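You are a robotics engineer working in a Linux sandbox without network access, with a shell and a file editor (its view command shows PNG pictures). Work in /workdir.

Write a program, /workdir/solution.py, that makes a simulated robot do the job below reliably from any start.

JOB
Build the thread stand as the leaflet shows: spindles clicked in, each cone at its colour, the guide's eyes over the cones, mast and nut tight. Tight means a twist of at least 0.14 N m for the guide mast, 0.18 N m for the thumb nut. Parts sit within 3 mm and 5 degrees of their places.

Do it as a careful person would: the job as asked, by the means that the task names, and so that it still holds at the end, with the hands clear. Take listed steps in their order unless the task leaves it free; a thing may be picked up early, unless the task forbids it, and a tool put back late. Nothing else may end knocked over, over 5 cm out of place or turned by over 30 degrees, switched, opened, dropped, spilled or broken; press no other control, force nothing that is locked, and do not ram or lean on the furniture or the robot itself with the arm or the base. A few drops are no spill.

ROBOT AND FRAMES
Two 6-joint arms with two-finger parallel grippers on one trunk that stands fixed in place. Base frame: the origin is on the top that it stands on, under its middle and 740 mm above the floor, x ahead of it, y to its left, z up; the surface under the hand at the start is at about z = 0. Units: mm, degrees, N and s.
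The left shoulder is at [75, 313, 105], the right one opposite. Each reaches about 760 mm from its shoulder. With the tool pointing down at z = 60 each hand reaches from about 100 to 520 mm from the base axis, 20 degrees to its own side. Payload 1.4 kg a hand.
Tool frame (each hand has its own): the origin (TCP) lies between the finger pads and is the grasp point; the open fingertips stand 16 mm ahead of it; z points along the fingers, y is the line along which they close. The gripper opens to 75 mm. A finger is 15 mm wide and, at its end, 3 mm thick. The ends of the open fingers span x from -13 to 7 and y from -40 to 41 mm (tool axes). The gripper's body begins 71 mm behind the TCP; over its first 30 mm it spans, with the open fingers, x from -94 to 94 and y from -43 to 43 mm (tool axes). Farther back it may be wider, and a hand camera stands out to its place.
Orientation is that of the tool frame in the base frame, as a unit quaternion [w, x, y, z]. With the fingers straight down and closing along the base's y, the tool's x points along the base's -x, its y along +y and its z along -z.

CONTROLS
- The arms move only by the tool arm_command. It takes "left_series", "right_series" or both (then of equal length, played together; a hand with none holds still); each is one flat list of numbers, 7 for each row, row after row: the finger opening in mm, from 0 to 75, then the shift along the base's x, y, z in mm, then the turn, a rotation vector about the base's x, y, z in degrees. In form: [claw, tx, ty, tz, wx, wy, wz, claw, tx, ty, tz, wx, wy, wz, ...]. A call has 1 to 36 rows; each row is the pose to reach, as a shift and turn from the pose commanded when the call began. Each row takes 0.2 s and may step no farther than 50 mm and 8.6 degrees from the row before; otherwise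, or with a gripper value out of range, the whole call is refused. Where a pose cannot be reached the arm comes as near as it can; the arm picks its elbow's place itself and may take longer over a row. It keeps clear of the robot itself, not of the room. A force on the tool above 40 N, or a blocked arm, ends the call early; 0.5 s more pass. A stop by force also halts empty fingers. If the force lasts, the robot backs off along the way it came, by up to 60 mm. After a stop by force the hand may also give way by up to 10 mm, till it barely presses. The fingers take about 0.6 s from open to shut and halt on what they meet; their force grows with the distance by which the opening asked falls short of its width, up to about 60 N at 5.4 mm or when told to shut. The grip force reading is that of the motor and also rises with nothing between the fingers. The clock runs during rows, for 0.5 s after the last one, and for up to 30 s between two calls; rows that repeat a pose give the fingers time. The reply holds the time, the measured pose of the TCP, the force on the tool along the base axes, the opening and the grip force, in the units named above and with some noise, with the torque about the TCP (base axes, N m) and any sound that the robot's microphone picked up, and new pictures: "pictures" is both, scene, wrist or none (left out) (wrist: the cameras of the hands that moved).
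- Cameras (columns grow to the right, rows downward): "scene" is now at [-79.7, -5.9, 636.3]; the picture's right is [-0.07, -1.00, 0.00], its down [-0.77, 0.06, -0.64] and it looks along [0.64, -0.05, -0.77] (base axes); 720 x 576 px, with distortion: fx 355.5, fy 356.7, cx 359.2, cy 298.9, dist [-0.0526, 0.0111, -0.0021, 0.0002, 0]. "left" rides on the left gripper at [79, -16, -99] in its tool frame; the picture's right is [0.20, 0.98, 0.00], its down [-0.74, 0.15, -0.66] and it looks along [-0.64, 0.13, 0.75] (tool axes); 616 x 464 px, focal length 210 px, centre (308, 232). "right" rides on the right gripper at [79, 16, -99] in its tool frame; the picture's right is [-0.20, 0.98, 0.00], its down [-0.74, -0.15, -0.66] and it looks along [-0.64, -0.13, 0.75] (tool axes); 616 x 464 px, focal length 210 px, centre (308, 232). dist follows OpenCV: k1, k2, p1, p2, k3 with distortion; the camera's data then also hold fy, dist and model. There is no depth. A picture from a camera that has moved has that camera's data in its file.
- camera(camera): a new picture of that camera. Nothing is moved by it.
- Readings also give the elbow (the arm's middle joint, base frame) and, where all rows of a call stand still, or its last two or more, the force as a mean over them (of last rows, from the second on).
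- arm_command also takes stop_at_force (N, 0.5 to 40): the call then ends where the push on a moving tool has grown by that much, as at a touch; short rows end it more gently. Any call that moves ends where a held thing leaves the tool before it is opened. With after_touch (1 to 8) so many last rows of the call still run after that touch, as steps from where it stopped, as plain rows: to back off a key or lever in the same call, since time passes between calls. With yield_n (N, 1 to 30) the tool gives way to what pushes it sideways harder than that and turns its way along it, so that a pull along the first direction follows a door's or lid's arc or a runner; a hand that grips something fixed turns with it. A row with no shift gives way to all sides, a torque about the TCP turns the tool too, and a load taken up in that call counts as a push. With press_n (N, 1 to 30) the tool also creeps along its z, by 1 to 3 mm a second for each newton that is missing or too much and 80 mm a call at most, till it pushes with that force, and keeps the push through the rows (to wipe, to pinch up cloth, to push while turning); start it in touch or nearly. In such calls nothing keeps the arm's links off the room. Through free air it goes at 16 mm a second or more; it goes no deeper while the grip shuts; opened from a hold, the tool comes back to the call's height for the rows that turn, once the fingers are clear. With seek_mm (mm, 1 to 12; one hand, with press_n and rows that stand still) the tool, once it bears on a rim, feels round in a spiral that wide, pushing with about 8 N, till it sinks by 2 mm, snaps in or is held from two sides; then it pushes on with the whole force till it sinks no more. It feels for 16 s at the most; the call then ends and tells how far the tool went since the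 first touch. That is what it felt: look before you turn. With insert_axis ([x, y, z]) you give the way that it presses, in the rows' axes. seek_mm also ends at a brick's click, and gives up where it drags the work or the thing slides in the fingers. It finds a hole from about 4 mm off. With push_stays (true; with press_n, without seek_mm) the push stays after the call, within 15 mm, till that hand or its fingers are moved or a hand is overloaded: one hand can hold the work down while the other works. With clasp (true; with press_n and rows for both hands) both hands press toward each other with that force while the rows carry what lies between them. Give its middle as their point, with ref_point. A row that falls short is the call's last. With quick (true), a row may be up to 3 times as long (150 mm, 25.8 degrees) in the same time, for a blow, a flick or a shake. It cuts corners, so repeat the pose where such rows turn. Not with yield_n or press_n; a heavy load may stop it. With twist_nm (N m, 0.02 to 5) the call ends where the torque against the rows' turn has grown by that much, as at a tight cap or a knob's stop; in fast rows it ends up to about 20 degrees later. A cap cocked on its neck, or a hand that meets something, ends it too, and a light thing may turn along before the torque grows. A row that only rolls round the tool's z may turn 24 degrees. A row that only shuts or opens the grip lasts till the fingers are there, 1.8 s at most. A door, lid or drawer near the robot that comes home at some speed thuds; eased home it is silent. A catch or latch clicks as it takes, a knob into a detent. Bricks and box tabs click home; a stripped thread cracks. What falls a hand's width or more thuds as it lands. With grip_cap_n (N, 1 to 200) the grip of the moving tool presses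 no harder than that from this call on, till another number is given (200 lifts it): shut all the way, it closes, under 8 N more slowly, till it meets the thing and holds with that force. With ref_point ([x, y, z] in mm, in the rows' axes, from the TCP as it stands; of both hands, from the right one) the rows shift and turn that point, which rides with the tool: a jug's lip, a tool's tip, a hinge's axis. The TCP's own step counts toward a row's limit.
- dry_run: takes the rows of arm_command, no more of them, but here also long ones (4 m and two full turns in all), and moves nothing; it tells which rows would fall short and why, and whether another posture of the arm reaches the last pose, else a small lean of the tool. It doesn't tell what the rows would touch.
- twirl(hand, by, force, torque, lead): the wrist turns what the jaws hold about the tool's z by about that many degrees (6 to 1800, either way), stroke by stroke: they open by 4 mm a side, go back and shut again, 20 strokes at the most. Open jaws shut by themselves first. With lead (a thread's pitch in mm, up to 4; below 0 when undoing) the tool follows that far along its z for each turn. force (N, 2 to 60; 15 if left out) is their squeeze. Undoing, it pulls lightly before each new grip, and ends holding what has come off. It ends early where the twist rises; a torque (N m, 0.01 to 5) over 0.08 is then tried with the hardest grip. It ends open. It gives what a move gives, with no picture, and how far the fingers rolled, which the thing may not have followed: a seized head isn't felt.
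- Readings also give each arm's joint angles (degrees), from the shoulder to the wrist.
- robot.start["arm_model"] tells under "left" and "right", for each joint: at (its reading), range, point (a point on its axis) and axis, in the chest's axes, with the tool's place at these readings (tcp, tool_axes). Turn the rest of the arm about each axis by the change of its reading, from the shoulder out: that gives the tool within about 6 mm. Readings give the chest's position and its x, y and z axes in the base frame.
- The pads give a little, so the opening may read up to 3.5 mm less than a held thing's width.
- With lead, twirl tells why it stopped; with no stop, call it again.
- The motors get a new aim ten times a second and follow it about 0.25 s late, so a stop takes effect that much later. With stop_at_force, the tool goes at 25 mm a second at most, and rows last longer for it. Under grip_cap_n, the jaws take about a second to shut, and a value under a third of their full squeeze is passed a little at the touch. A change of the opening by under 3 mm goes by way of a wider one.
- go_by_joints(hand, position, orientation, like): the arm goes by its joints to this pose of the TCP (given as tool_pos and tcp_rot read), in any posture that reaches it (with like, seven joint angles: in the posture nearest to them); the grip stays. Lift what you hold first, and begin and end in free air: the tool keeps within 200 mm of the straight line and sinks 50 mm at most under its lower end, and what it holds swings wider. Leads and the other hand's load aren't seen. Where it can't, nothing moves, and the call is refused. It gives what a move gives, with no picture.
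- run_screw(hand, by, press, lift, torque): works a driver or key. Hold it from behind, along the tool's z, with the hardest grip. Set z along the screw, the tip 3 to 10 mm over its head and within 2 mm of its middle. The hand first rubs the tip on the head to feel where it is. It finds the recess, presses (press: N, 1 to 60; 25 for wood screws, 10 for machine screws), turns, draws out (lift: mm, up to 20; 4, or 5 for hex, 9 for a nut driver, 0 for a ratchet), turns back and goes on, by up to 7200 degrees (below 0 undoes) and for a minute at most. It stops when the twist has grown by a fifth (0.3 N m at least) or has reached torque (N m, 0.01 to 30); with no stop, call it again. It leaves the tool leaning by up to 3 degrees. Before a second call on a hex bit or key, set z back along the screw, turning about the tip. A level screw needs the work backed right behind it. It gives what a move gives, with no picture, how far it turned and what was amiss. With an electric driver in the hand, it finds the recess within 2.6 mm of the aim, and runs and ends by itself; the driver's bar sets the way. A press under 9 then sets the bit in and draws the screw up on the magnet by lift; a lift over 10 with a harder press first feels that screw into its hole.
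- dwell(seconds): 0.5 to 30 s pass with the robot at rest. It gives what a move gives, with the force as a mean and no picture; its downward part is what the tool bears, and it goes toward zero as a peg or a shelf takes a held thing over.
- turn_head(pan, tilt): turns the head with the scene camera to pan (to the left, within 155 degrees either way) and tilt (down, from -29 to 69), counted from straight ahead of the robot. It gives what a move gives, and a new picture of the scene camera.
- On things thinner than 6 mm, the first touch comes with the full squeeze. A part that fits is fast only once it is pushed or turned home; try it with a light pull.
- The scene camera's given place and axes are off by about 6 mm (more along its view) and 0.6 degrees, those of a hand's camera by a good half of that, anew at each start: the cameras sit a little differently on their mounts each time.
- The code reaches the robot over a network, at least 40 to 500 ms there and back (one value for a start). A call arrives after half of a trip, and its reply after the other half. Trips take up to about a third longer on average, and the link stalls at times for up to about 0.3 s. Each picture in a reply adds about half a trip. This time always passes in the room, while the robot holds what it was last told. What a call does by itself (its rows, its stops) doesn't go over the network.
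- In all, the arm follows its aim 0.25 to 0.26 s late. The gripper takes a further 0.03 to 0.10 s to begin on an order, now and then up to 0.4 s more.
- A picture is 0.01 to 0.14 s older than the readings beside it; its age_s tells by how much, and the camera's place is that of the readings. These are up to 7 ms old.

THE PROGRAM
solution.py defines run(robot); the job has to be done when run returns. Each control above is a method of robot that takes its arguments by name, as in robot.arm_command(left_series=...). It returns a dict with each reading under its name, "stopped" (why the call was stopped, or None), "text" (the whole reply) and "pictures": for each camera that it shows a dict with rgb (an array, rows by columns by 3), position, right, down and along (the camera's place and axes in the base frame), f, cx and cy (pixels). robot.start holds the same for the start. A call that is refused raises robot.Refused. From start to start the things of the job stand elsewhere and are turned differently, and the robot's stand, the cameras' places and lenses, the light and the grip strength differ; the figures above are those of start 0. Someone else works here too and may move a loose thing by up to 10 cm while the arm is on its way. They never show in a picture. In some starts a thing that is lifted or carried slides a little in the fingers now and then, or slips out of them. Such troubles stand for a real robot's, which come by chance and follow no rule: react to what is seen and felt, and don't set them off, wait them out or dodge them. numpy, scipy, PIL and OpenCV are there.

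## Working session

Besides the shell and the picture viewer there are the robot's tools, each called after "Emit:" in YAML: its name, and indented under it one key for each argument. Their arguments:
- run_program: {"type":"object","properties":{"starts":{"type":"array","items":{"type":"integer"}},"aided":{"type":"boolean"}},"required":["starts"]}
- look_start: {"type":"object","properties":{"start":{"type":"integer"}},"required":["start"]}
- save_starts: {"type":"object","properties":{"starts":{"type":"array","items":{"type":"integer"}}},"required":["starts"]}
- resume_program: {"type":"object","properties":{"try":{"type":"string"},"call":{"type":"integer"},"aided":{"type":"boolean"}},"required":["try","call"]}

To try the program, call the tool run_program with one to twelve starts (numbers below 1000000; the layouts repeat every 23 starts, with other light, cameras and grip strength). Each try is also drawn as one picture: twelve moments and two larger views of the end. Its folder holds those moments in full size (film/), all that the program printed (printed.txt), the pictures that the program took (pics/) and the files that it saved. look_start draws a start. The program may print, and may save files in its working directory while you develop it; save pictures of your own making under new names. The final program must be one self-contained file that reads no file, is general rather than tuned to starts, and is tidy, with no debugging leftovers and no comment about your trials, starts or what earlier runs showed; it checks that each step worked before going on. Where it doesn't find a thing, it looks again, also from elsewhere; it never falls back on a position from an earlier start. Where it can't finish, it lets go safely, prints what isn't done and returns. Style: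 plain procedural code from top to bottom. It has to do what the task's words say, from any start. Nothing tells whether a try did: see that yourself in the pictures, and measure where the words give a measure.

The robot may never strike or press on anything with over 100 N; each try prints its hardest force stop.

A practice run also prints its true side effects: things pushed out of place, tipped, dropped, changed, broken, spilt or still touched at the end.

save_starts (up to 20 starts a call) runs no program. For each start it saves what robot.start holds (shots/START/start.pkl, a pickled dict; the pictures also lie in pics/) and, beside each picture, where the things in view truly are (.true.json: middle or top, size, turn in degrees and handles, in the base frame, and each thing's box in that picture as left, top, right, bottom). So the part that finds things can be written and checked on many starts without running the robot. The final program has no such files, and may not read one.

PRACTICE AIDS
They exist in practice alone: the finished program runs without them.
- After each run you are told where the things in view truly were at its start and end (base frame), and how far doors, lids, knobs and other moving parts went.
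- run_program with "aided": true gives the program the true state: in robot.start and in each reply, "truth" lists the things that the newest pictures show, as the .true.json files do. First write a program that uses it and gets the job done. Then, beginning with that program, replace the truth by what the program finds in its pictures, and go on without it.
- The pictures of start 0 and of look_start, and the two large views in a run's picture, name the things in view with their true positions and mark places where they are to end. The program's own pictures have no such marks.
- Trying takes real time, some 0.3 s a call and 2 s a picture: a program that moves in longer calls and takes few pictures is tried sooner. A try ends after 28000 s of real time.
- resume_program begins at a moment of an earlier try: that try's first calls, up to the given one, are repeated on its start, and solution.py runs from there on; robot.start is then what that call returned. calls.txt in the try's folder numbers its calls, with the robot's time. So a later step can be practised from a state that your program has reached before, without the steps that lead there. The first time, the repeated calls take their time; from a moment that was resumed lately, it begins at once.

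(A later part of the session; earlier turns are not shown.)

```bash
cd /workdir; cat src/p2*.py src/p3*.py
```

```text
# ------------------------------------------------------------------ what is believed

BELIEF = {"mean": np.zeros(0), "cov": np.zeros((0, 0)), "slots": {}}
PARTS = {}
LOST = {}
ARMS = {}
ARM_SPREAD = np.r_[np.array([1.0, 1.2, 1.5, 2.5, 3.0, 2.0]) * DEG,        # zero error of each joint
                   np.array([0, 0.04, 0.04, 0.20, 0.6, 0]) * DEG,         # its give for each N m
                   np.array([0.06, 0.03, 0.02, 0.04, 0.06, 0.06]) * DEG,  # its play
                   2, 2, 6, np.full(3, 0.35 * DEG),                       # the camera's seat
                   3, 3, 3, np.array([1.2, 1.2, 0.1]) * DEG]              # the arm's footing
ARM_MEAN = np.r_[np.zeros(6), np.array([0, 0.06, 0.02, 0.35, 1.2, 0]) * DEG,
                 np.array([-0.13, -0.04, 0, -0.03, -0.06, -0.09]) * DEG, np.zeros(12)]
POSTURE_SPREAD = np.array([0.08, 0.1, 0.1, 0.2, 0.2, 0.15]) * DEG


def believe(name, spread, mean=0.0):
    """Starts the unknowns of this name afresh, independent of all others."""
    if name not in BELIEF["slots"]:
        BELIEF["slots"][name] = len(BELIEF["mean"]) + np.arange(len(spread))
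        BELIEF["mean"] = np.pad(BELIEF["mean"], (0, len(spread)))
        BELIEF["cov"] = np.pad(BELIEF["cov"], (0, len(spread)))
    slot = BELIEF["slots"][name]
    BELIEF["mean"][slot] = mean
    BELIEF["cov"][slot] = BELIEF["cov"][:, slot] = 0
    BELIEF["cov"][slot, slot] = np.square(spread)


def doubt(name, modes, keep=1.0):
    """Widens the belief in some unknowns; each column of modes is one way in which they may have changed."""
    slot = BELIEF["slots"][name]
    BELIEF["mean"][slot] *= keep
    BELIEF["cov"][slot] *= keep
    BELIEF["cov"][:, slot] *= keep
    BELIEF["cov"][np.ix_(slot, slot)] += modes @ modes.T


def value(name):
    return BELIEF["mean"][BELIEF["slots"][name]]


def pose_spread(sideways, height, tilt_deg, yaw_deg):
    return np.array([sideways, sideways, height, tilt_deg * DEG, tilt_deg * DEG, yaw_deg * DEG])


def about(pivot, spread):
    """The modes of a pose that may shift, and turn about a pivot that is given from its origin."""
    modes = np.eye(6)
    modes[:3, 3:] = np.cross(pivot, np.eye(3)).T
    return modes * spread


def start_belief():
    BELIEF.update(mean=np.zeros(0), cov=np.zeros((0, 0)), slots={})
    PARTS.clear()
    LOST.clear()
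    believe("scene", np.r_[3.5, 3.5, 9, np.full(3, 0.45 * DEG)])
    for hand in SIDE:
        believe(hand, ARM_SPREAD, ARM_MEAN)
        believe(hand + " posture", POSTURE_SPREAD)
        ARMS[hand] = dict(joints=None, slack=np.zeros(6), gap=75.0)


def note_joints(hand, joints):
    """Takes in a new reading: the play shifts sides, and what held for the last posture fades."""
    arm = ARMS[hand]
    if arm["joints"] is not None:
        change = joints - arm["joints"]
        arm["slack"] = np.clip(arm["slack"] + change / (0.2 * DEG), -1, 1)
        keep = np.exp(-norm(change) / (40 * DEG) - 0.05 * min(norm(change) / DEG, 1))
        doubt(hand + " posture", np.diag(POSTURE_SPREAD) * np.sqrt(1 - keep ** 2), keep)
    arm["joints"] = joints


def note_reply(reply):
    for hand, side in SIDE.items():
        if hand + "_tool_pos" in reply:
            read = np.delete(reply[hand + "_joint angles"], 2) - [0, 0, 0, 0, 90, 0]
            by_joints = forward(hand, read * [-side, 1, 1, 1, -side, -side] * DEG)[1]
            axes = Rotation.from_quat(np.roll(reply[hand + "_tcp_rot"], -1)).as_matrix()
            axes = turn(0.3 * turn_vector(by_joints @ axes.T)) @ axes
            note_joints(hand, inverse(hand, (np.array(reply[hand + "_tool_pos"], float), axes)))
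            ARMS[hand].update(gap=reply[hand + "_finger_gap"], force=np.array(reply[hand + "_wrist_force"]),
                              torque=np.array(reply[hand + "_wrist_torque"]))


def joint_error(hand, joints):
    """How far the links truly stand from what the motors read."""
    errors = value(hand)
    return (errors[:6] + errors[6:12] * weight_torques(joints) + errors[12:18] * ARMS[hand]["slack"]
            + value(hand + " posture"))


def footing(hand):
    error = value(hand)[24:]
    axes = turn(error[3:])
    return SHOULDER[hand] + error[:3] - axes @ SHOULDER[hand], axes


def pose_at(hand, joints):
    """Where the tool truly is when the motors read these angles."""
    return chain(footing(hand), forward(hand, joints + joint_error(hand, joints)))


def joints_for(hand, pose):
    """What the motors read when the tool truly is at this pose."""
    joints = inverse(hand, chain(invert(footing(hand)), pose))
    return joints - joint_error(hand, joints - joint_error(hand, joints))


def tool_pose(hand):
    return pose_at(hand, ARMS[hand]["joints"])


def arm_balls(hand, joints, gap):
    """Balls that fill the upper arm, forearm, wrist, gripper and fingers: five arrays in the base frame."""
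    foot = footing(hand)
    poses = [chain(foot, pose) for pose in links(hand, joints + joint_error(hand, joints))]
    return [placed(pose, balls) for pose, balls in zip(poses + poses[3:], LINK_BALLS + hand_balls(hand, gap))]


def camera_seat(hand):
    error = value(hand)[18:24]
    return chain(MOUNT[hand], (error[:3], turn(error[3:])))


def camera_pose(view):
    name = view["camera"]
    if name == "scene":
        return chain(view["given"], (value(name)[:3], turn(value(name)[3:])))
    return chain(pose_at(name, view["joints"]), camera_seat(name))


def set_part(name, kind, pose, spread, holder=None, pivot=0.0):
    """Puts a part at a pose in the base frame, or in the frame of the hand, plate or rack that holds it."""
    PARTS.setdefault(name, {}).update(kind=kind, pose=pose, holder=holder, misses=0, close_ups=0, unsure=False)
    believe(name, np.zeros(6))
    doubt(name, about(pose[1] @ (pivot * UP), spread))


def spot_of(name):
    """The point of the table under a part's middle."""
    return middle_of(PARTS[name]["kind"], part_pose(name)) * [1, 1, 0]


def forget(name):
    """The part is no longer where it was; only that place is kept, to search around it."""
    LOST[name] = spot_of(name)
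    del PARTS[name]


def racked():
    """The spindles that have not left the rack."""
    return [name for name in RACK_HOLES if (PARTS[name]["holder"] == "rack" if name in PARTS else name not in LOST)]


def own_pose(name):
    (place, axes), error = PARTS[name]["pose"], value(name)
    return place + error[:3], turn(error[3:]) @ axes


def frame_of(holder):
    if holder is None:
        return np.zeros(3), np.eye(3)
    return tool_pose(holder) if holder in SIDE else part_pose(holder)


def part_pose(name):
    return chain(frame_of(PARTS[name]["holder"]), own_pose(name))


def sensitivity(pose_of, names):
    """How a pose (shift, turn) depends on the unknowns of these parts, arms and cameras."""
    base = pose_of()
    rows = np.zeros((6, len(BELIEF["mean"])))
    names = [name for name in names if name]
    for name in set(names + [hand + " posture" for hand in names if hand in SIDE]):
        for index in BELIEF["slots"][name]:
            BELIEF["mean"][index] += 1e-4
            place, axes = pose_of()
            BELIEF["mean"][index] -= 1e-4
            change = axes @ base[1].T
            rows[:, index] = np.r_[place - base[0], change[2, 1], change[0, 2], change[1, 0]] / 1e-4
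    return rows


def hand_over(name, holder):
    """From now on the part rides with this hand or the plate or, with None, stays where it is."""
    def pose_of():
        return chain(invert(frame_of(holder)), part_pose(name))
    slot = BELIEF["slots"][name]
    mapping = np.eye(len(BELIEF["mean"]))
    mapping[slot] = sensitivity(pose_of, [name, holder, PARTS[name]["holder"]])
    PARTS[name].update(pose=pose_of(), holder=holder, close_ups=0)
    BELIEF["mean"][slot] = 0
    BELIEF["cov"] = mapping @ BELIEF["cov"] @ mapping.T


def fuse(rows, information, pull):
    """The Kalman step for a measurement of rows @ unknowns, given in information form."""
    cross = BELIEF["cov"] @ rows.T
    gain = cross @ np.linalg.inv(np.eye(len(rows)) + information @ rows @ cross)
    BELIEF["mean"] += gain @ pull
    cov = BELIEF["cov"] - gain @ information @ cross.T
    BELIEF["cov"] = (cov + cov.T) / 2


# ------------------------------------------------------------------ pictures

TINTS = ("steel", "grey", "dark", "light", "brass") + COLOURS
WOOD = {}
POSTS = np.array([[0, 0, 0, *UP, 90, 52, 40], [0, 0, 60, -0.28, 0, 0.96, 300, 24, 24]]
                 + [[*SHOULDER[hand][:2], 0, *UP, 135, 46, 46] for hand in SIDE]
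                 + [[SHOULDER[hand][0], SHOULDER[hand][1] + aside, 0, *UP, 4, 50, 50] for hand in SIDE for aside in (-70, 70)])
SAMPLES = np.random.default_rng(0).standard_normal((1500, 6))
NEAR_FINGER = np.array([(6, 0, 16), (6, 3, 16), (-4, 0, 16), (6, 26, -60), (6, 2, -60), (-48, 0, -22),
                        (-70, 0, -60), (-14, 38, -66)], float)
PALM_CORNERS = np.array([(x, y * half, z) for y in (-1, 1) for x, half, z in (
    (2, 46, -72), (2, 46, -90), (-14, 46, -58), (-94, 46, -54), (-40, 56, -90), (-14, 40, -150))], float)


def project(view, local):
    """Pixels of points given in the camera's frame."""
    depth = np.maximum(local[..., 2], 5)
    x, y = local[..., 0] / depth, local[..., 1] / depth
    if view["dist"].any():
        k1, k2, p1, p2 = view["dist"][:4]
        r2 = np.minimum(x * x + y * y, 4)
        scale = 1 + r2 * (k1 + k2 * r2) + 2 * p1 * y + 2 * p2 * x
        x, y = x * scale + p2 * r2, y * scale + p1 * r2
    lens = view["lens"]
    return np.stack([x * lens[0, 0] + lens[0, 2], y * lens[1, 1] + lens[1, 2]], -1)


def pixels_of(view, points):
    eye, axes = camera_pose(view)
    return project(view, (points - eye) @ axes)


def points_at_height(view, pixels, height):
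    """Where the pixels' rays come down to a height; far away for rays that do not."""
    eye, axes = camera_pose(view)
    flat = cv2.undistortPoints(np.array(pixels, float).reshape(-1, 1, 2), view["lens"], view["dist"])[:, 0]
    rays = np.c_[flat, np.ones(len(flat))] @ axes.T
    return eye + rays * (abs(eye[2] - height) / np.maximum(-rays[:, 2:], 1e-3))


def on_table(points):
    return (points[:, 0] > 20) & (points[:, 0] < 700) & (points[:, 1] > -720) & (points[:, 1] < 900)


def robot_mask(view):
    """The pixels that the robot itself fills, and the picture's rim."""
    mask = np.ones(view["rgb"].shape[:2], np.uint8)
    mask[4:-4, 4:-4] = 0
    eye, axes = camera_pose(view)
    for hand, arm in ARMS.items():
        if hand == view["camera"]:
            seat = camera_seat(hand)
            finger = NEAR_FINGER + [0, arm["gap"] / 2, 0]
            for corners in (finger, finger * [1, -1, 1], PALM_CORNERS):
                hull = cv2.convexHull(project(view, (corners - seat[0]) @ seat[1]).round().astype(np.int32))
                cv2.fillConvexPoly(mask, hull, 1)
                cv2.polylines(mask, [hull], True, 1, 4)
        else:
            balls = np.vstack(arm_balls(hand, arm["joints"], arm["gap"]))
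            local = (balls[:, :3] - eye) @ axes
            for pixel, at, radius in zip(project(view, local), local, balls[:, 3]):
                if at[2] > max(60, 0.45 * norm(at)):
                    cv2.circle(mask, pixel.astype(int), int(view["lens"][0, 0] * radius * norm(at) / at[2] ** 2 + 2), 1, -1)
    return mask > 0


def tint_maps(light, red, warm):
    """How much each pixel looks like each of TINTS, from its brightness and hue relative to the wood."""
    def near(centre_red, centre_warm, inner, outer):
        return ramp(np.hypot(red - centre_red, warm - centre_warm), outer, inner)
    grey = near(-0.16, -0.3, 0.12, 0.29)
    dark = np.maximum(grey, ramp(light, -0.8, -1.3) * near(-0.1, -0.2, 0.3, 0.45)) * ramp(light, 0.05, -0.55)
    return np.stack([0 * grey, grey, dark, grey * ramp(light, -0.7, 0), near(0.17, 0.6, 0.28, 0.52),
                     near(1.1, -0.2, 0.45, 0.9), near(-0.65, -0.9, 0.33, 0.62), near(-0.85, 0.2, 0.32, 0.62),
                     near(-0.02, 0.75, 0.28, 0.58)])


def edge_maps(tones):
    """The strength, from 0 to 1, of an edge across each of eight directions."""
    tones = tones * np.float32([1, 1.3, 1.3])
    across, down = (cv2.Sobel(tones, cv2.CV_32F, dx, 1 - dx, scale=1 / 8) for dx in (1, 0))
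    xx, xy, yy = (across * across).sum(-1), (across * down).sum(-1), (down * down).sum(-1)
    maps = []
    for angle in np.arange(8) * np.pi / 8:
        c, s = float(np.cos(angle)), float(np.sin(angle))
        strength = c * c * xx + 2 * c * s * xy + s * s * yy
        maps.append(strength / (strength + 0.05 ** 2 + 4 * (xx + yy - strength)))
    return np.stack(maps)


def make_view(camera, picture):
    """A picture with its camera's data and the maps that the fits work on."""
    axes = Rotation.from_matrix(np.transpose([picture["right"], picture["down"], picture["along"]])).as_matrix()
    view = dict(camera=camera, given=(np.array(picture["position"], float), axes),
                dist=np.array(picture.get("dist", np.zeros(5)), float),
                rgb=cv2.GaussianBlur(np.float32(picture["rgb"]), (0, 0), 0.6),
                lens=np.array([[picture["f"], 0, picture["cx"] - 0.5],
                               [0, picture.get("fy", picture["f"]), picture["cy"] - 0.5], [0, 0, 1]]))
    if camera in SIDE:
        view["joints"] = inverse(camera, chain(view["given"], invert(MOUNT[camera])))
        note_joints(camera, view["joints"])
    view["hidden"] = robot_mask(view)
    logs = np.log(view["rgb"] + 12)
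    tones = np.dstack([logs.mean(-1), logs[..., 0] - logs[..., 1], logs[..., 1] - logs[..., 2]])
    rows, columns = np.array(np.nonzero(~view["hidden"][::6, ::6])) * 6
    table = tones[rows, columns][on_table(points_at_height(view, np.c_[columns, rows], 0))]
    table = table[(abs(table[:, 1] - 0.2) < 0.15) & (abs(table[:, 2] - 0.38) < 0.17)]
    if len(table) > 300:
        WOOD[camera] = np.median(table, 0)
    view["tones"] = tones - WOOD.get(camera, np.float32([4.9, 0.17, 0.32]))
    view["tints"] = tint_maps(*cv2.split(view["tones"]))
    view["edges"] = edge_maps(tones)
    return view


# ------------------------------------------------------------------ outlines

def ring(radius, spacing):
    count = max(int(2 * np.pi * radius / spacing), 10)
    angles = np.arange(count) * (2 * np.pi / count)
    return np.array([np.cos(angles), np.sin(angles), 0 * angles]).T


def marks(points, along, outward, tint):
    """Outline samples: rows of (point, direction of the edge, outward direction, tint inside)."""
    rows = np.empty((len(points), 10))
    rows[:, :3], rows[:, 3:6], rows[:, 6:9], rows[:, 9] = points, along, outward, TINTS.index(tint)
    return rows


def moved_marks(pose, rows):
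    return np.c_[rows[:, :3] @ pose[1].T + pose[0], rows[:, 3:6] @ pose[1].T, rows[:, 6:9] @ pose[1].T, rows[:, 9]]


def body_outline(body, eye, spacing):
    """The rims and flanks of a turned body that stand out for an eye given in the body's frame."""
    profile, tint, rounding = body["profile"], body["colour"], body["rounding"]
    steps = np.diff(profile, axis=0)
    normals = steps[:, ::-1] * [1, -1] / norm(steps, axis=1)[:, None]
    found = []
    for index in range(1, len(profile) - 1):
        before, after = normals[index - 1], normals[index]
        if before[0] * after[1] - before[1] * after[0] > 0:
            corner = profile[index] - rounding * (before + after) / (1 + before @ after)
            spokes = ring(corner[0], spacing)
            sight = np.c_[spokes @ eye, np.full(len(spokes), eye[2])] - corner
            faces = (sight @ before > 0).astype(int) + (sight @ after > 0)
            across = sight[:, ::-1] * [1, -1]
            outward = np.where(faces[:, None] == 1, across * (across @ (before + after))[:, None], before + after)
            outward = (spokes * outward[:, :1] + UP * outward[:, 1:]) / norm(outward, axis=1)[:, None]
            rows = marks(spokes * corner[0] + UP * corner[1] + rounding * outward, spokes @ rot_z(np.pi / 2), outward, tint)
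            rows[faces == 2, 9] = TINTS.index("steel")
            found.append(rows[(faces == 1) | ((faces == 2) & (index in body["creases"]))])
    for (radius, height), step, normal in zip(profile, steps, normals):
        if step[1] > 2:
            cosine = (radius - normal[1] * (eye[2] - height) / normal[0]) / max(norm(eye[:2]), 1e-6)
            count = int(norm(step) / spacing) + 1
            flank = [radius, height] + step * (np.arange(count)[:, None] + 0.5) / count
            for sign in (-1, 1) if abs(cosine) < 1 else ():
                spoke = rot_z(np.arctan2(eye[1], eye[0]) + sign * np.arccos(cosine))[:, 0]
                plane = np.array([spoke, UP])
                found.append(marks(flank @ plane, step @ plane / norm(step), normal @ plane, tint))
    return np.vstack(found)


def disc_outline(centre, radius, spacing, tint):
    spokes = ring(radius, 0.7 * spacing)
    return marks(centre + radius * spokes, spokes @ rot_z(np.pi / 2), spokes, tint)


def far_edges(half, eye, spacing, tint):
    """Those edges of a block's top face behind which the eye sees the table."""
    found = []
    for quarter in range(4):
        (outward, along, _), reach, length = rot_z(quarter * np.pi / 2).T, half[quarter % 2], half[1 - quarter % 2]
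        if eye @ outward < reach:
            stations = np.arange(-0.86 * length, 0.86 * length, 2.5 * spacing)[:, None]
            found.append(marks(reach * outward + stations * along, along, outward, tint))
    return found


def shape_outline(kind, eye, spacing):
    """The outline of a part in its own frame; the rack's takes in the spindles that stand in it."""
    if kind == "plate":
        found = far_edges([PLATE_HALF] * 2, eye, spacing, "light")
        for hole, dot, colour in zip(HOLES, DOTS, PARTS["plate"]["colours"]):
            found += [disc_outline(hole, 4.9, spacing, "dark"), disc_outline(dot, 10.3, spacing, colour)]
    elif kind == "rack":
        found = far_edges(RACK_HALF, eye, spacing, "steel")
        for name, hole in RACK_HOLES.items():
            foot = hole - PIN * UP
            found.append(moved_marks((foot, np.eye(3)), shape_outline("spindle", eye - foot, 1.5 * spacing))
                         if name in racked() else disc_outline(hole, 5.2, spacing, "steel"))
    else:
        found = [moved_marks(body["pose"], body_outline(body, (eye - body["pose"][0]) @ body["pose"][1], spacing))
                 for body in SHAPES[kind] if body["colour"]]
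    rows = np.vstack(found)
    return rows[~blocked(eye, rows[:, :3], FRUSTA[kind], -0.6)]


def blocked(eye, points, frusta, margin):
    """Whether the line from each point to the eye passes through one of the frusta, grown by a margin."""
    if not len(frusta):
        return np.zeros(len(points), bool)
    rays, starts = eye - points, points[:, None] - frusta[:, :3]
    axis, length, foot, top = frusta[:, 3:6], frusta[:, 6], frusta[:, 7], frusta[:, 8]
    level, climb = (starts * axis).sum(-1), rays @ axis.T + 1e-9
    ends = (-margin - level) / climb, (length + margin - level) / climb
    first, last = np.maximum(np.minimum(*ends), 0), np.minimum(np.maximum(*ends), 1)
    radius, growth = foot + margin + (top - foot) / length * level, (top - foot) / length * climb
    a = (rays ** 2).sum(-1)[:, None] - climb ** 2 - growth ** 2
    b = (starts * rays[:, None]).sum(-1) - level * climb - radius * growth
    c = (starts ** 2).sum(-1) - level ** 2 - radius ** 2
    least = np.min([t * (a * t + 2 * b) + c for t in (first, last, np.clip(-b / (a + 1e-9), first, last))], 0)
    return ((least < 0) & (first < last)).any(1)


def whole_outline(view, kind, pose, pitch):
    """A part's outline, sampled every few pixels: points, their outward directions in the picture, and tints."""
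    eye, axes = camera_pose(view)
    local_eye = (eye - pose[0]) @ pose[1]
    rows = moved_marks(pose, shape_outline(kind, local_eye, pitch * norm(local_eye - MIDDLE[kind]) / view["lens"][0, 0]))
    local = (rows[:, :3] - eye) @ axes
    pixels = project(view, local)
    normals = (project(view, local + 0.1 * rows[:, 3:6] @ axes) - pixels)[:, ::-1] * [1, -1]
    normals *= np.sign(((project(view, local + 0.1 * rows[:, 6:9] @ axes) - pixels) * normals).sum(1))[:, None]
    normals /= norm(normals, axis=1)[:, None] + 1e-12
    return rows[:, :3], normals, rows[:, 9].astype(int)


def outline(view, kind, pose, others, pitch=2.5):
    """That much of an outline as nothing hides, and what share of the whole it is."""
    eye, axes = camera_pose(view)
    points, normals, tints = whole_outline(view, kind, pose, pitch)
    local = (points - eye) @ axes
    shown = ~lookup(view["hidden"][None], 0, project(view, local)) & (local[:, 2] > 25)
    shown[shown] = ~blocked(eye, points[shown], others, 1.0)
    return points[shown], normals[shown], tints[shown], shown.sum() / max(len(shown), 1)


def lookup(maps, layers, pixels):
    columns = np.clip(pixels[..., 0] + 0.5, 0, maps.shape[2] - 1).astype(int)
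    rows = np.clip(pixels[..., 1] + 0.5, 0, maps.shape[1] - 1).astype(int)
    return maps[layers, rows, columns]


def match(view, pixels, normals, tints, reach=1.5):
    """How well each outline sample lies on an edge that has the part's colour on its inner side."""
    directions = np.round(np.arctan2(normals[:, 1], normals[:, 0]) * 8 / np.pi).astype(int) % 8
    edge = lookup(view["edges"], directions, pixels)
    inside = lookup(view["tints"], tints, pixels - reach * normals)
    outside = lookup(view["tints"], tints, pixels + reach * normals)
    return np.where(tints == 0, edge, 0.5 * edge * (0.3 + 0.7 * inside) + 0.5 * (inside - 0.8 * outside))


def standing_frusta(*without):
    """All that is known to stand about or be held, as frusta."""
    return np.vstack([frusta_at(part["kind"], part_pose(name)) for name, part in PARTS.items() if name not in without]
                     + [POSTS])


# ------------------------------------------------------------------ fitting a part to a picture

def pixel_rates(view, points, centre):
    """The points' pixels, and how these move with a shift of the part and a turn about its centre."""
    pixels = pixels_of(view, points)
    moves = [np.tile(unit, (len(points), 1)) for unit in np.eye(3)] + [np.cross(unit, points - centre) for unit in np.eye(3)]
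    return pixels, (pixels_of(view, points + 1e-4 * np.array(moves)) - pixels) / 1e-4


def nudged(pose, change):
    return pose[0] + change[:3], turn(change[3:]) @ pose[1]


def edge_offsets(view, pixels, normals, width):
    """How far along its normal each sample lies from the likeliest edge, and how clear that edge is."""
    steps = np.arange(-5, 5.1, 0.5)
    lines = pixels[:, None] + normals[:, None] * steps[:, None]
    aside = normals[:, None, ::-1] * [0.8, -0.8]
    shades = sum(cv2.remap(view["rgb"], np.float32(lines + k * aside), None, cv2.INTER_CUBIC) for k in (-1, 0, 1)) / 3
    slope = norm(shades[:, 2:] - shades[:, :-2], axis=2) / (norm(shades, axis=2).mean(1)[:, None] + 25)
    before, middle, after = slope[:, :-2], slope[:, 1:-1], slope[:, 2:]
    merit = np.sqrt(middle) * (middle >= before) * (middle > after) * np.exp(-0.5 * (steps[2:-2] / width) ** 2)
    best = np.arange(len(pixels)), merit.argmax(1)
    bend = np.minimum(before[best] - 2 * middle[best] + after[best], -1e-9)
    offsets = steps[2:-2][best[1]] + np.clip(0.25 * (before[best] - after[best]) / bend, -0.25, 0.25)
    return offsets, ramp(middle[best], 0.02, 0.09) * (merit[best] > 0)


def rough_fits(view, kind, pose, others, root):
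    """A few poses, in units of the prior's spread, at which the outline matches best."""
    points, normals, tints, _ = outline(view, kind, pose, others, 4)
    if len(points) < 6:
        return []
    pixels, rates = pixel_rates(view, points, pose[0])
    rates = np.float32(root.T @ rates.reshape(6, -1))
    span = np.sqrt((rates ** 2).sum() / len(points))
    seeds, scale = np.zeros((1, 6)), 1.3
    while span * scale > 0.8:
        count = len(SAMPLES) if span > 3 else 300
        trials = np.vstack([seeds, seeds[np.arange(count) % len(seeds)] + scale * SAMPLES[:count]])
        moves = (np.float32(trials) @ rates).reshape(len(trials), -1, 2)
        scores = match(view, np.float32(pixels) + moves, np.float32(normals), tints).mean(1) - 0.004 * (trials ** 2).sum(1)
        seeds = []
        while len(seeds) < 6 and scores.max() > -1:
            best = scores.argmax()
            seeds.append(trials[best])
            scores[((moves - moves[best]) ** 2).sum(2).mean(1) < 1.5 ** 2] = -1
        seeds, scale = np.array(seeds), scale / 2.5
    return list(seeds[:3])


def fine_fit(view, kind, pose, others, root, guess):
    """Slides the outline onto the picture's edges, from a guess in units of the prior's spread."""
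    for width in (2.0, 1.5, 1.2):
        trial = nudged(pose, root @ guess)
        points, normals, tints, share = outline(view, kind, trial, others)
        if len(points) < 10:
            return None
        pixels, rates = pixel_rates(view, points, trial[0])
        offsets, clear = edge_offsets(view, pixels, normals, width)
        design = np.c_[(rates * normals).sum(2).T @ root, np.full(len(points), 0.15 if tints.any() else 0.35)]
        wanted = offsets + design[:, :6] @ guess
        misses = offsets
        for _ in range(4):
            weights = clear / (1 + (misses / (0.4 * width)) ** 2) ** 2 / (0.45 ** 2 + 0.05 ** 2 * len(points))
            information = design.T @ (design * weights[:, None])
            pull = design.T @ (weights * wanted)
            solution = np.linalg.solve(information + np.eye(7), pull)
            misses = wanted - design @ solution
        guess = solution[:6]
    swell = information[:6, 6] / (information[6, 6] + 1)
    return dict(guess=guess, share=share, count=len(points), pose=nudged(pose, root @ guess),
                information=information[:6, :6] - np.outer(swell, information[6, :6]), pull=pull[:6] - swell * pull[6],
                snug=float(np.mean(np.minimum(2 * clear, 1) / (1 + (misses / 0.8) ** 4))),
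                score=float(match(view, pixels, normals, tints).mean()))


def evidence(fit, cov):
    """The log likelihood of a fit under a prior of this covariance."""
    spread = np.eye(6) + cov @ fit["information"]
    return (fit["pull"] @ np.linalg.solve(spread, cov @ fit["pull"]) - np.linalg.slogdet(spread)[1]) / 2


def best_fit(view, kind, pose, others, firm, slide=np.zeros((6, 1))):
    """The likeliest fit of a part whose pose has the covariance firm, unless it has slid in the modes of slide."""
    root = np.linalg.cholesky(firm + slide @ slide.T)
    whiten = np.linalg.inv(root)
    guesses = rough_fits(view, kind, pose, others, root) + [np.zeros(6)] * bool(slide.any())
    fits = list(filter(None, (fine_fit(view, kind, pose, others, root, guess) for guess in guesses)))
    for fit in fits:
        slid = evidence(fit, np.eye(6)) > evidence(fit, whiten @ firm @ whiten.T) + 6
        fit.update(whiten=whiten, slid=slid, merit=fit["snug"] + fit["score"] - 0.008 * norm(fit["guess"]) ** 2 - 0.03 * slid)
    return max(fits, key=lambda fit: fit["merit"], default=None)


def measure(view, name, least=0.45, loose=np.zeros((6, 1)), learn=True):
    """Fits a part to a picture and takes the fit in. True: seen, False: not there, None: not in view.

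    The part may have slid in the modes of loose; the fit itself tells whether it has. A hand's camera
    shows what that hand holds always in the same way, so only the first few such close-ups count.
    """
    part, pose, camera = PARTS[name], part_pose(name), camera_pose(view)
    others = standing_frusta(name, *(racked() if name == "rack" else ()))
    points, _, _, share = outline(view, part["kind"], pose, others)
    if len(points) < 12 or share < 0.15:
        return None
    rows = sensitivity(lambda: chain(camera, chain(invert(camera_pose(view)), part_pose(name))),
                       [name, view["camera"], part["holder"]])
    blur = np.diag(pose_spread(0.05 + 0.12 * norm(pose[0] - camera[0]) / view["lens"][0, 0], 0.2, 0.08, 0.08) ** 2)
    fit = best_fit(view, part["kind"], pose, others, rows @ BELIEF["cov"] @ rows.T + blur,
                   rows[:, BELIEF["slots"][name]] @ loose)
    if not fit:
        return None
    view.setdefault("fits", {})[name] = f"{fit['snug']:.2f}/{fit['score']:.2f}/{share:.1f}/{norm(fit['guess']):.1f}" + " SLID" * bool(fit["slid"])  # dbg
    least -= 0.08 * (part["kind"] in ("spindle", "rack"))
    if fit["snug"] < least or (fit["score"] < 0.7 * least and fit["snug"] < 0.8) or norm(fit["guess"]) > 6:
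        if share < 0.5:
            return None
        part["misses"] += 1
        return False
    part.update(misses=0, close_ups=part["close_ups"] + 1 if part["holder"] == view["camera"] and not fit["slid"] else 0)
    if learn and not part["unsure"] and part["close_ups"] < 4:
        doubt(name, loose * fit["slid"])
        soften = np.linalg.inv(np.eye(6) + fit["information"] @ fit["whiten"] @ blur @ fit["whiten"].T)
        fuse(fit["whiten"] @ rows, soften @ fit["information"], soften @ fit["pull"])
    return True
```

```bash
cd /workdir; export OMP_NUM_THREADS=1 OPENBLAS_NUM_THREADS=1; cat dev/ins2.py | head -60; python3 dev/ins2.py 22 2>&1 | tail -40; cat dev/lg.sh; cat dev/drop.py
```

```text
import glob,pickle,re,sys,numpy as np,collections
from scipy.spatial.transform import Rotation
np.set_printoptions(suppress=True,precision=1,linewidth=200)
num=lambda s:np.array(list(map(float,re.findall(r'-?\d+\.\d*(?:e-?\d+)?',s))))
R=collections.defaultdict(list)
for d in sorted(sum((glob.glob(f'/workdir/runs/{int(r):03d}_start*') for r in sys.argv[1:]),[])):
    try: L=pickle.load(open(d+'/log.pkl','rb'))
    except Exception: continue
    last=None
    for l in open(d+'/dbg.txt'):
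        m=re.match(r'\[(\d+)\] +(\S+) (.*)',l)
        if not m: continue
        i,k,r=int(m[1]),m[2],m[3]
        if k=='PLAN':
            kind=r.split()[0]; kind='cone' if kind in('red','blue','green','yellow') else kind; hand='left' if 'left' in r else 'right'; n=0; tilt=num(r)[1]; last=None
        elif k=='aim': aim=num(r)[:2]; n+=1
        elif k=='seen':
            v=num(r); A=Rotation.from_quat(np.roll(L[i-1]['r'][hand+'_tcp_rot'],-1)).as_matrix(); y=A[:2,1]/np.linalg.norm(A[:2,1]); x=np.array([y[1],-y[0]]); p=v[:2]+aim
            last=(p@x,p@y,n,tilt,d[14:].replace('_start',':'),hand[0])
        elif k in('screw','press','down') and last: R[kind].append(last); last=None
for k,v in R.items():
    a=np.array([x[:3] for x in v]); print(k,len(a),'mean',a.mean(0),'sd',a.std(0),'max',abs(a).max(0))
    if k in('nut','guide','mast'): print('   ',' '.join(f'{x[4][1:]}{x[5]}{x[3]:.0f}:{x[0]:.1f},{x[1]:.1f}/{x[2]}' for x in v))
    else: print('   ',' '.join(f'{x[4][1:]}{x[5]}{x[3]:.0f}:{x[0]:.1f},{x[1]:.1f}/{x[2]}' for x in v if x[2]>3))
mast 11 mean [ 0.7 -0.1  4.4] sd [1.3 0.5 5.3] max [ 2.5  1.  13. ]
    22:139r40:2.1,-0.4/13 22:140r30:0.0,-0.0/1 22:142l50:1.0,1.0/1 22:143r50:1.3,-0.2/13 22:144r50:1.5,-0.1/1 22:145r-70:-1.0,-0.1/1 22:146r65:2.5,-0.2/1 22:148r50:-1.7,-0.5/13 22:152r50:1.0,-0.2/1 22:153l50:1.8,0.2/1 22:155l70:-0.6,-1.0/2
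spindle 28 mean [-0.7 -0.1  1.8] sd [0.9 0.4 2.4] max [ 2.3  1.3 13. ]
    22:144l50:2.3,0.2/13 22:144l50:-0.4,0.3/6
pad 27 mean [-0.   0.2  1.1] sd [0.5 0.5 0.4] max [1.1 1.1 3. ]
    
adapter 26 mean [ 0.2 -0.   1.2] sd [0.8 0.5 0.7] max [2.2 1.  4. ]
    22:145l40:2.2,0.1/4
cone 27 mean [-1.2  1.1  1. ] sd [1.3 1.5 0. ] max [5.2 4.3 1. ]
    
guide 9 mean [ 0.6 -0.   1.7] sd [0.7 0.4 1.2] max [1.7 0.8 5. ]
    22:139r40:0.9,0.7/1 22:140l40:1.0,-0.8/5 22:143l40:-0.5,-0.2/1 22:144r40:1.3,-0.0/2 22:145r30:0.2,-0.2/2 22:146r30:0.2,0.1/1 22:148r40:-0.1,-0.2/1 22:152l40:0.5,0.0/1 22:155r50:1.7,0.4/1
nut 8 mean [-0.4 -0.   2.5] sd [2.8 0.4 2.9] max [ 7.3  0.9 10. ]
    22:139r45:2.9,-0.1/2 22:140r40:1.5,-0.5/1 22:144r45:0.4,0.1/1 22:145r40:-0.7,-0.0/1 22:146r70:-7.3,0.9/10 22:148r50:0.9,0.0/1 22:152r70:-1.0,-0.5/3 22:155l40:-0.4,0.1/1
#!/bin/bash
# lg.sh RUN START LO HI [exclude regex]
f=$(printf "/workdir/runs/%03d_start$2/dbg.txt" $1)
awk -v lo=$3 -v hi=$4 '{n=substr($1,2)+0; if(n>=lo&&n<=hi)print}' $f | grep -v "${5:-miss \|travel\|STATE\|stroke\|height\|TEXT stop}" | tr -s ' ' | cut -c1-${W:-190}


# ---- development only: opens the fingers on the way now and then, to practise picking things up again
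_H = {}
_play, _leaflet, _install, _run0 = play, leaflet, install, run
def play(hand, commands, **options):
    name = held_by(hand)
    f, who = _sys._getframe(1), []
    while f: who.append(f.f_code.co_name); f = f.f_back
    kind = PART_KINDS.get(name)
    when = "travel" if "bring_over" in who else "lift" if who[:3] == ["follow", "shift", "pick"] else None
    if name and when and _H.get("next") == when and kind == _H["kind"]:
        _H["next"] = None
        row = int(_H["rng"].uniform(0.15, 0.85) * (len(commands) - 3)) + 1
        _play(hand, commands[:row])
        dbg("DROPPING", name, when, part_pose(name)[0])
        ARMS[hand]["grip"] = min(ARMS[hand]["width"] + 5, 75)
        _play(hand, [commands[row - 1]] * 3)
        ARMS[hand]["grip"] = 0
        if when == "lift": ARMS[hand]["grip"] = min(ARMS[hand]["width"] + 5, 75); _play(hand, commands[row:]); ARMS[hand]["grip"] = 0
        raise Trouble("practice drop")
    return _play(hand, commands, **options)
def leaflet():
    steps = _leaflet()
    return steps if _H["full"] else [([seats[k] for k in _H["two"]] if len(seats) > 1 else seats, fasten) for seats, fasten in steps]
def install(kind, seat, fasten):
    if seat.get("given up"): return
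    if not seat.get("begun"):
        chance = dict(mast=0, spindle=0, pad=0.05, adapter=0.25, guide=1, nut=1).get(kind, 0.4) if _H["full"] else dict(pad=0.5).get(kind, 1)
        _H.update(kind=kind, next=None if _H["rng"].random() > chance else "lift" if kind != "spindle" and _H["rng"].random() < 0.2 else "travel")
    seat["begun"] = True
    _H["limit"] = len(_LOG) + 330
    try: _install(kind, seat, fasten)
    except (Trouble, TimeoutError) as trouble:
        dbg("GAVE UP", kind, trouble); print("GAVE UP", kind, trouble); seat["given up"] = True
        if kind in ("mast", "spindle", "guide"): raise Trouble("gave up")
        _H["limit"] += 100; persist(free_hands, kind, seat)
_recover = recover
def recover(*a, **k):
    if len(_LOG) > _H["limit"]: raise TimeoutError("too many calls")
    _recover(*a, **k)
def run(robot):
    seed = int(robot.start["pictures"]["scene"]["rgb"].astype(np.int64).sum())
    _H.update(rng=np.random.default_rng(seed), full=seed % 2 == 0)
    _H["two"] = _H["rng"].permutation(4)[:2]
    print("full" if _H["full"] else "reduced")
    _run0(robot)
```

```bash
cd /workdir; W=150 dev/lg.sh 22 139 10 140 | head -120
```

```text
[12] look left plate:Y(0.99/0.86/1.0/1.4) adapter 0:Y red:Y green:Y blue:Y pad 1:Y pad 3:Y yellow:Y adapter 3:Y
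[15] look left plate:?() pad 1:Y pad 3:Y adapter 3:Y adapter 2:Y pad 2:Y rack:Y
[18] look left plate:Y(0.97/0.53/1.0/0.6) pad 2:Y adapter 2:Y pad 1:Y rack:Y
[21] look left plate:?() pad 1:Y adapter 3:Y adapter 2:Y pad 2:Y rack:Y
[24] look left plate:Y(0.97/0.83/0.8/0.6) pad 0:Y red:Y guide:Y green:Y blue:Y nut:Y
[27] look left plate:Y(0.97/0.93/0.7/1.3) pad 1:Y red:Y green:Y blue:Y yellow:Y rack:Y
[32] look right plate:Y(0.99/0.78/1.0/0.7) pad 0:Y red:Y blue:Y green:Y adapter 0:Y adapter 1:Y
[35] look right plate:Y(0.97/0.88/1.0/1.5) guide:Y pad 1:Y red:Y nut:Y green:Y blue:Y rack:Y
[38] look right plate:?() red:Y nut:Y green:Y blue:Y yellow:Y mast:Y
[41] look right plate:Y(0.91/0.38/0.5/0.3) nut:Y yellow:Y blue:Y guide:Y red:Y green:Y pad 0:Y
[44] look right plate:Y(0.99/0.91/0.2/0.6) nut:Y red:Y blue:Y yellow:Y green:Y
[47] look right plate:Y(0.96/0.82/0.8/0.3) pad 0:Y adapter 0:Y pad 1:Y pad 3:Y adapter 3:Y rack:Y
[50] look right plate:Y(0.93/0.93/0.7/0.6) pad 1:Y adapter 3:Y pad 2:Y rack:Y
[50] missing []
[51] glance []
[51] PLAN mast right 0.53 40.00 [ 188.5 -411.81 -0.01] [0. 0. 0.]
[54] look right mast:Y(0.88/0.79/0.7/0.9)
[56] look right mast:Y(0.85/0.70/0.9/1.5)
[61] gap 27.00 [-0.3 -0.39 0.44]
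[63] look right mast:Y(0.91/0.78/0.8/1.2)
[63] held 27.00 0 [-1.07 -1.01 0.93 0.07 -0.5 -0.42]
[66] look right mast:Y(0.84/0.66/0.8/0.2) plate:Y(0.98/0.95/0.4/0.5)
[66] held 27.00 0 [-0.07 0.02 0.02 -0.03 0.02 -0.03]
[68] look right mast:Y(0.82/0.64/0.8/0.3) plate:Y(0.99/0.94/0.4/0.8)
[68] held 27.00 0 [-0. -0. 0.2 -0.11 0.03 -0.12]
[68] aim [0. 0.] [0. 0.]
[73] lowered [-0.84 -0.76 -1.69] [ 0.3 -1. 0.8]
[74] lowered [ 2.92 4.15 -1.86] [-0.2 -0.3 1.2]
[76] look right mast:Y(0.87/0.64/0.8/0.6 SLID) plate:Y(0.99/0.94/0.5/0.3)
[76] held 26.60 0 [ 4.64 -0.32 -3.87 0.51 2.27 0.44]
[76] aim [-1.75 -2.1 ] [0. 0.]
[80] lowered [ 0.16 -0. -1.93] [ 0. -0.8 0.2]
[81] lowered [ 6.08 6.03 -1.75] [-0.7 1.7 0.7]
[83] look right mast:Y(0.84/0.64/0.8/0.7 SLID) plate:Y(0.98/0.94/0.4/0.2)
[83] held 26.60 0 [ 5.35 -0.35 -3.25 0.36 2.38 0.24]
[83] aim [-2.8 -2.94] [0. 0.]
[88] lowered [ 1.94 0.85 -2.99] [0.5 0.4 2.7]
[89] lowered [ 3.87 3.12 -8.15] [-0.1 -0.2 -1.6]
[90] look right mast:Y(0.87/0.64/0.8/0.4) plate:Y(0.98/0.93/0.4/0.4)
[90] held 26.60 0 [0.04 0.02 0.22 0.01 0.06 0.03]
[90] seen at [ 4.06 3.87 -8.04] 0.93
[92] look right mast:Y(0.85/0.65/0.8/0.4) plate:Y(0.98/0.94/0.4/0.4)
[92] held 26.60 0 [-0.01 0.02 0.05 0.02 0.05 0.05]
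[92] aim [-3.82 -3.81] [0. 0.]
[94] lowered [ 2.02 1.79 -3.2 ] [-0.2 -0.3 -0.6]
[95] lowered [ 4.84 4.73 -3.25] [-1. -1. -1.6]
[97] look right mast:Y(0.85/0.65/0.8/0.4) plate:Y(0.98/0.94/0.4/0.2)
[97] held 26.60 0 [-0. 0.01 -0.01 0.03 0.05 0.05]
[97] aim [-4.19 -4.22] [0. 0.]
[99] lowered [ 1.91 1.62 -3.41] [-0.3 0.1 -0.2]
[100] lowered [ 4.02 4.5 -3.37] [0. 1.3 1. ]
[102] look right mast:Y(0.86/0.63/0.8/0.3) plate:Y(0.98/0.93/0.4/0.2)
[102] held 26.60 0 [-0. 0. 0.02 0. -0. 0. ]
[102] aim [-4.78 -4.82] [0. 0.]
[103] lowered [ 1.72 2.1 -3.45] [-1.2 -1.2 -1.6]
[104] lowered [ 4.93 6.08 -3.45] [ 0.5 -0.2 0.3]
[106] look right mast:Y(0.87/0.64/0.8/0.4) plate:Y(0.98/0.94/0.4/0.1)
[106] held 26.60 0 [ 0.02 -0. 0.02 0. 0. 0. ]
[106] aim [-4.81 -4.85] [0. 0.]
[108] lowered [ 1.82 2.26 -3.32] [-0.4 0. -0.1]
[109] lowered [ 4.77 5.69 -3.55] [-0.5 0.9 0.1]
[111] look right mast:Y(0.85/0.64/0.8/0.3) plate:Y(0.98/0.94/0.4/0.3)
[111] held 26.60 0 [-0.01 0. -0.02 -0. -0. -0. ]
[111] aim [-4.82 -4.85] [0. 0.]
[113] lowered [ 1.68 1.94 -3.43] [-1. -0.1 -1.6]
[114] lowered [ 4.9 5.19 -3.42] [0.5 0.2 1.4]
[116] look right mast:Y(0.87/0.65/0.8/0.2) plate:Y(0.98/0.94/0.4/0.1)
[116] held 26.60 0 [-0. 0. -0. 0. -0. 0.]
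[116] aim [-5. -4.83] [0. 0.]
[121] lowered [ 1.55 1.44 -3.08] [0.3 0.9 1.9]
[122] lowered [ 4.9 5.93 -3.41] [1.7 1.7 0.4]
[124] look right mast:Y(0.86/0.66/0.8/0.2) plate:Y(0.98/0.94/0.4/0.3)
[124] held 26.60 0 [-0. 0. 0. 0. -0. 0.]
[124] aim [-5.01 -4.83] [0. 0.]
[129] lowered [ 2.94 2.56 -3.58] [ 0.1 -0.3 -1. ]
[130] lowered [ 5.38 6.16 -3.64] [-0.1 -1.2 -1. ]
[132] look right mast:Y(0.85/0.66/0.8/0.5) plate:Y(0.97/0.94/0.4/0.1)
[132] held 26.60 0 [0.01 0. 0.02 0. 0. 0. ]
[132] aim [-5.01 -4.83] [0. 0.]
[134] lowered [ 1.73 1.94 -3.24] [ 0.5 -1.4 -1.4]
[135] lowered [ 3.45 4.21 -3.49] [0.3 0.7 1.3]
[137] look right mast:Y(0.85/0.65/0.8/0.5 SLID) plate:Y(0.98/0.93/0.4/0.2)
[137] held 26.60 0 [ 1.74 0.2 -2.03 -0.05 0.86 0.06]
[137] aim [-4.99 -5.29] [0. 0.]
```

```bash
cd /workdir; export OMP_NUM_THREADS=1 OPENBLAS_NUM_THREADS=1; python3 dev/ins2.py 21 2>&1 | tail -40; diff <(cat src021/p*.py) <(cat src022/p*.py)
```

```text
mast 11 mean [ 0.8 -0.   1.1] sd [1.1 0.3 0.3] max [2.1 0.7 2. ]
    21:115r40:-0.3,0.1/1 21:117r30:-1.7,0.7/2 21:118l70:0.8,0.1/1 21:124r50:2.1,-0.5/1 21:126r50:2.0,-0.4/1 21:127r50:-0.0,-0.3/1 21:133r50:0.7,-0.0/1 21:134l50:1.7,0.0/1 21:135l50:1.8,-0.3/1 21:136r40:0.7,0.0/1 21:137r50:1.3,0.1/1
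spindle 44 mean [-0.6  0.1  1.1] sd [0.7 0.3 0.3] max [1.9 0.7 2. ]
    
pad 44 mean [ 0.  -0.2  1. ] sd [0.7 0.5 0.1] max [1.9 1.  2. ]
    
adapter 44 mean [ 0.3 -0.2  1. ] sd [0.8 0.5 0.1] max [2.4 1.  2. ]
    
cone 44 mean [-1.1  0.1  1. ] sd [1.1 1.1 0. ] max [4.3 2.9 1. ]
    
guide 11 mean [ 0.3 -0.3  1.1] sd [0.6 0.6 0.3] max [1.4 1.1 2. ]
    21:115l40:0.3,-0.6/1 21:117l40:0.0,0.7/1 21:118l40:-0.1,-0.4/1 21:124l40:1.4,-0.8/1 21:126r40:0.0,-0.5/1 21:127r30:-0.3,-0.1/1 21:133r30:0.8,-0.5/1 21:134l30:1.1,-0.8/1 21:135l30:0.1,-0.9/2 21:136l40:0.2,1.1/1 21:137l30:-0.6,-0.1/1
nut 11 mean [1.1 0.  3.6] sd [1.2 0.3 4.7] max [ 4.1  0.5 15. ]
    21:115r40:0.5,-0.1/1 21:117r40:4.1,-0.2/15 21:118r40:0.7,-0.0/2 21:124r40:0.3,-0.3/1 21:126r40:-0.1,0.3/2 21:127l40:0.5,-0.2/1 21:133l50:0.3,0.5/1 21:134r60:3.0,-0.4/12 21:135l40:1.2,0.2/2 21:136r40:0.5,0.2/1 21:137l40:1.4,0.4/2
196,198c196,198
<     return [solid("grey", [(0, 0), (27.6, 0), (27.2, 8), (0, 8)], 0.8),
<             solid(colour, [(0, 8), (27.2, 8), (20.4, 95), (0, 95)], 1),
<             solid("grey", [(0, 95), (13, 95), (11.9, 105), (8.85, 105), (8.85, 95)], 0.6, creases=(3,))]
---
>     return [solid("grey", [(0, 0), (27.45, 0), (27.05, 8), (0, 8)], 0.8),
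>             solid(colour, [(0, 8), (27.05, 8), (20.3, 95), (0, 95)], 1),
>             solid("grey", [(0, 95), (13, 95), (11.9, 105), (8.75, 105), (8.75, 95)], 0.6, creases=(3,))]
397c397
<     PARTS.setdefault(name, {}).update(kind=kind, pose=pose, holder=holder, misses=0, unsure=False)
---
>     PARTS.setdefault(name, {}).update(kind=kind, pose=pose, holder=holder, misses=0, close_ups=0, unsure=False)
455c455
<     PARTS[name].update(pose=pose_of(), holder=holder)
---
>     PARTS[name].update(pose=pose_of(), holder=holder, close_ups=0)
828c828,829
<     The part may have slid in the modes of loose; the fit itself tells whether it has.
---
>     The part may have slid in the modes of loose; the fit itself tells whether it has. A hand's camera
>     shows what that hand holds always in the same way, so only the first few such close-ups count.
849,850c850,851
<     part["misses"] = 0
<     if learn and not part["unsure"]:
---
>     part.update(misses=0, close_ups=part["close_ups"] + 1 if part["holder"] == view["camera"] and not fit["slid"] else 0)
>     if learn and not part["unsure"] and part["close_ups"] < 4:
1310c1311
<     if learn:
---
>     if learn and abs(path[-1] - arm["joints"]).max() < 3 * DEG:
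1461c1462
<         part["pose"] = part["pose"][0] + drops[merits.argmax()] * down, part["pose"][1]
---
>         part.update(pose=(part["pose"][0] + drops[merits.argmax()] * down, part["pose"][1]), close_ups=0)
1489a1491,1495
> def facing(tool):
>     """The yaw of a tool pose, as tool_axes takes it."""
>     return np.arctan2(-tool[1][0, 1], tool[1][1, 1])
> 
> 
1600,1601c1606,1607
< # For each kind: the (height, width) at which the fingers can hold it, the usual one first; how deep they reach
< # past its axis; how far they rise with it; and the tool's handiest tilt in degrees.
---
> # For each kind: the (height, width) at which the fingers can hold it, the usual one first and the thinnest last;
> # how deep they reach past its axis; how far they rise with it; and the tool's handiest tilt in degrees.
1603c1609
<     "mast": dict(holds=[(155, 28), (110, 14), (60, 14)], depth=4, rise=60, tilt=45),
---
>     "mast": dict(holds=[(155, 28), (110, 14), (60, 14), (184, 5)], depth=4, rise=60, tilt=45),
1609c1615
<     **{colour: dict(holds=[(80, 44), (45, 49)], depth=4, rise=55, tilt=35) for colour in COLOURS},
---
>     **{colour: dict(holds=[(80, 44), (45, 49), (101, 25)], depth=4, rise=55, tilt=35) for colour in COLOURS},
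1911,1913c1917,1920
< def check_hold(hand, *also):
<     """Makes sure that the part is still in the fingers, and sees how it lies there. Returns the view."""
<     name = held_by(hand)
---
> def see_hold(hand, *also):
>     """Sees how the held part lies in the fingers, which may have closed in on its thin top. Returns the view."""
>     name, arm = held_by(hand), ARMS[hand]
>     height, width = GRIPS[PART_KINDS[name]]["holds"][-1]
1915,1916c1922,1924
<     if ARMS[hand]["gap"] + 1.5 < 0.7 * ARMS[hand]["width"]:
<         raise Trouble(f"the {PART_KINDS[name]} has slipped")
---
>     if width < 0.7 * arm["width"] and abs(arm["gap"] + 1 - width) < 3:
>         arm["width"], axes = width, own_pose(name)[1]
>         set_part(name, PART_KINDS[name], (11 * UP - height * axes[:, 2], axes), pose_spread(2, 3, 3, 3), hand, height)
1920a1929,1936
>     return view
> 
> 
> def check_hold(hand, *also):
>     """Makes sure that the part is still well in the fingers. Returns the view."""
>     name, view = held_by(hand), see_hold(hand, *also)
>     if ARMS[hand]["gap"] + 1.5 < 0.7 * ARMS[hand]["width"]:
>         raise Trouble(f"the {PART_KINDS[name]} has slipped")
1963c1979,1980
< AIMS = np.vstack([np.zeros(3), 1.4 * SAMPLES[:300, :3] * [1, 1, 0], -1.4 * SAMPLES[:300, :3] * [1, 1, 0]])
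---
> # Where a hole may truly be from where it is seen: along the line of sight, a camera tells that less well than across it.
> SIGHT_ERRORS = np.vstack([np.zeros(3), SAMPLES[:300, :3], -SAMPLES[:300, :3]]) * [2.1, 0.7, 0]
2025c2042,2043
<     kind, spin, odds, drift = PARTS[name]["kind"], bring_over(hand, name, seat), np.ones(len(AIMS)), np.zeros(3)
---
>     kind, spin, odds, drift = PARTS[name]["kind"], bring_over(hand, name, seat), np.ones(len(SIGHT_ERRORS)), np.zeros(3)
>     aims = SIGHT_ERRORS @ rot_z(facing(tool_pose(hand))).T
2031,2032c2049,2050
<         chances = np.exp(-(norm(AIMS - AIMS[:, None], axis=2) / PLAY[kind]) ** 2) @ odds
<         aim = AIMS[np.argmax(chances) if attempt else 0] - drift, np.eye(3)
---
>         chances = np.exp(-(norm(aims - aims[:, None], axis=2) / PLAY[kind]) ** 2) @ odds
>         aim = aims[np.argmax(chances) if attempt else 0] - drift, np.eye(3)
2041,2042c2059,2060
<         odds *= 1 - 0.8 * np.exp(-(norm(AIMS - tried, axis=1) / PLAY[kind]) ** 4)
<         drift += 0.6 * (np.clip(tried - aim[0], -2.5, 2.5) - drift)
---
>         odds *= 1 - 0.8 * np.exp(-(norm(aims - tried, axis=1) / PLAY[kind]) ** 4)
>         drift += 0.6 * (np.clip(tried - aim[0], -3.5, 3.5) - drift)
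2062c2080
<     look(hand, name, reach=0)
---
>     see_hold(hand)
2065a2084
>     relax(hand)
2137c2156
<     grip = chain((np.zeros(3), rot_z(np.arctan2(grip[1][0, 1], grip[1][1, 1]))), grip)
---
>     grip = chain((np.zeros(3), rot_z(-facing(grip))), grip)
2144,2145c2163
<         across = tool_pose(hand)[1][:, 1]
<         return middle + wrap(np.arctan2(-across[0], across[1]) - middle)
---
>         return middle + wrap(facing(tool_pose(hand)) - middle)
2191,2193c2209,2212
<     place, axes = own_pose(name)
<     miss, askew = place - seat["pose"][0], abs(wrap(heading(axes), np.pi / 2)) * norm(HOLES[0]) * (name == "guide")
<     return max(norm(miss[:2]), abs(miss[2]) - 0.7, askew) < limit and lean((place, axes)) < 3.5 * DEG
---
>     kind, pose = PARTS[name]["kind"], own_pose(name)
>     miss = middle_of(kind, pose) - middle_of(kind, seat["pose"])
>     askew = abs(wrap(heading(pose[1]), np.pi / 2)) * norm(HOLES[0]) * (name == "guide")
>     return max(norm(miss[:2]), abs(miss[2]) - 0.7, askew) < limit and lean(pose) < 3.5 * DEG
2197c2216
<     """Sees how a part sits on its pin or in its hole, and from other sides too where in doubt.
---
>     """Sees how a part sits on its pin or in its hole, and from other sides too where in doubt or, as a cone does, it has much play.
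2211c2230
<         if votes > 1 and sits_well(name, seat, 1.8):
---
>         if votes > 1 and sits_well(name, seat, 1.8) and kind not in COLOURS:
2289c2308
<         elif name and arm["gap"] < 4:
---
>         elif name and arm["gap"] < 3:
2292c2311
<         elif name and not keep:
---
>         elif name and (not keep or arm["gap"] + 1.5 < 0.7 * arm["width"]):
```

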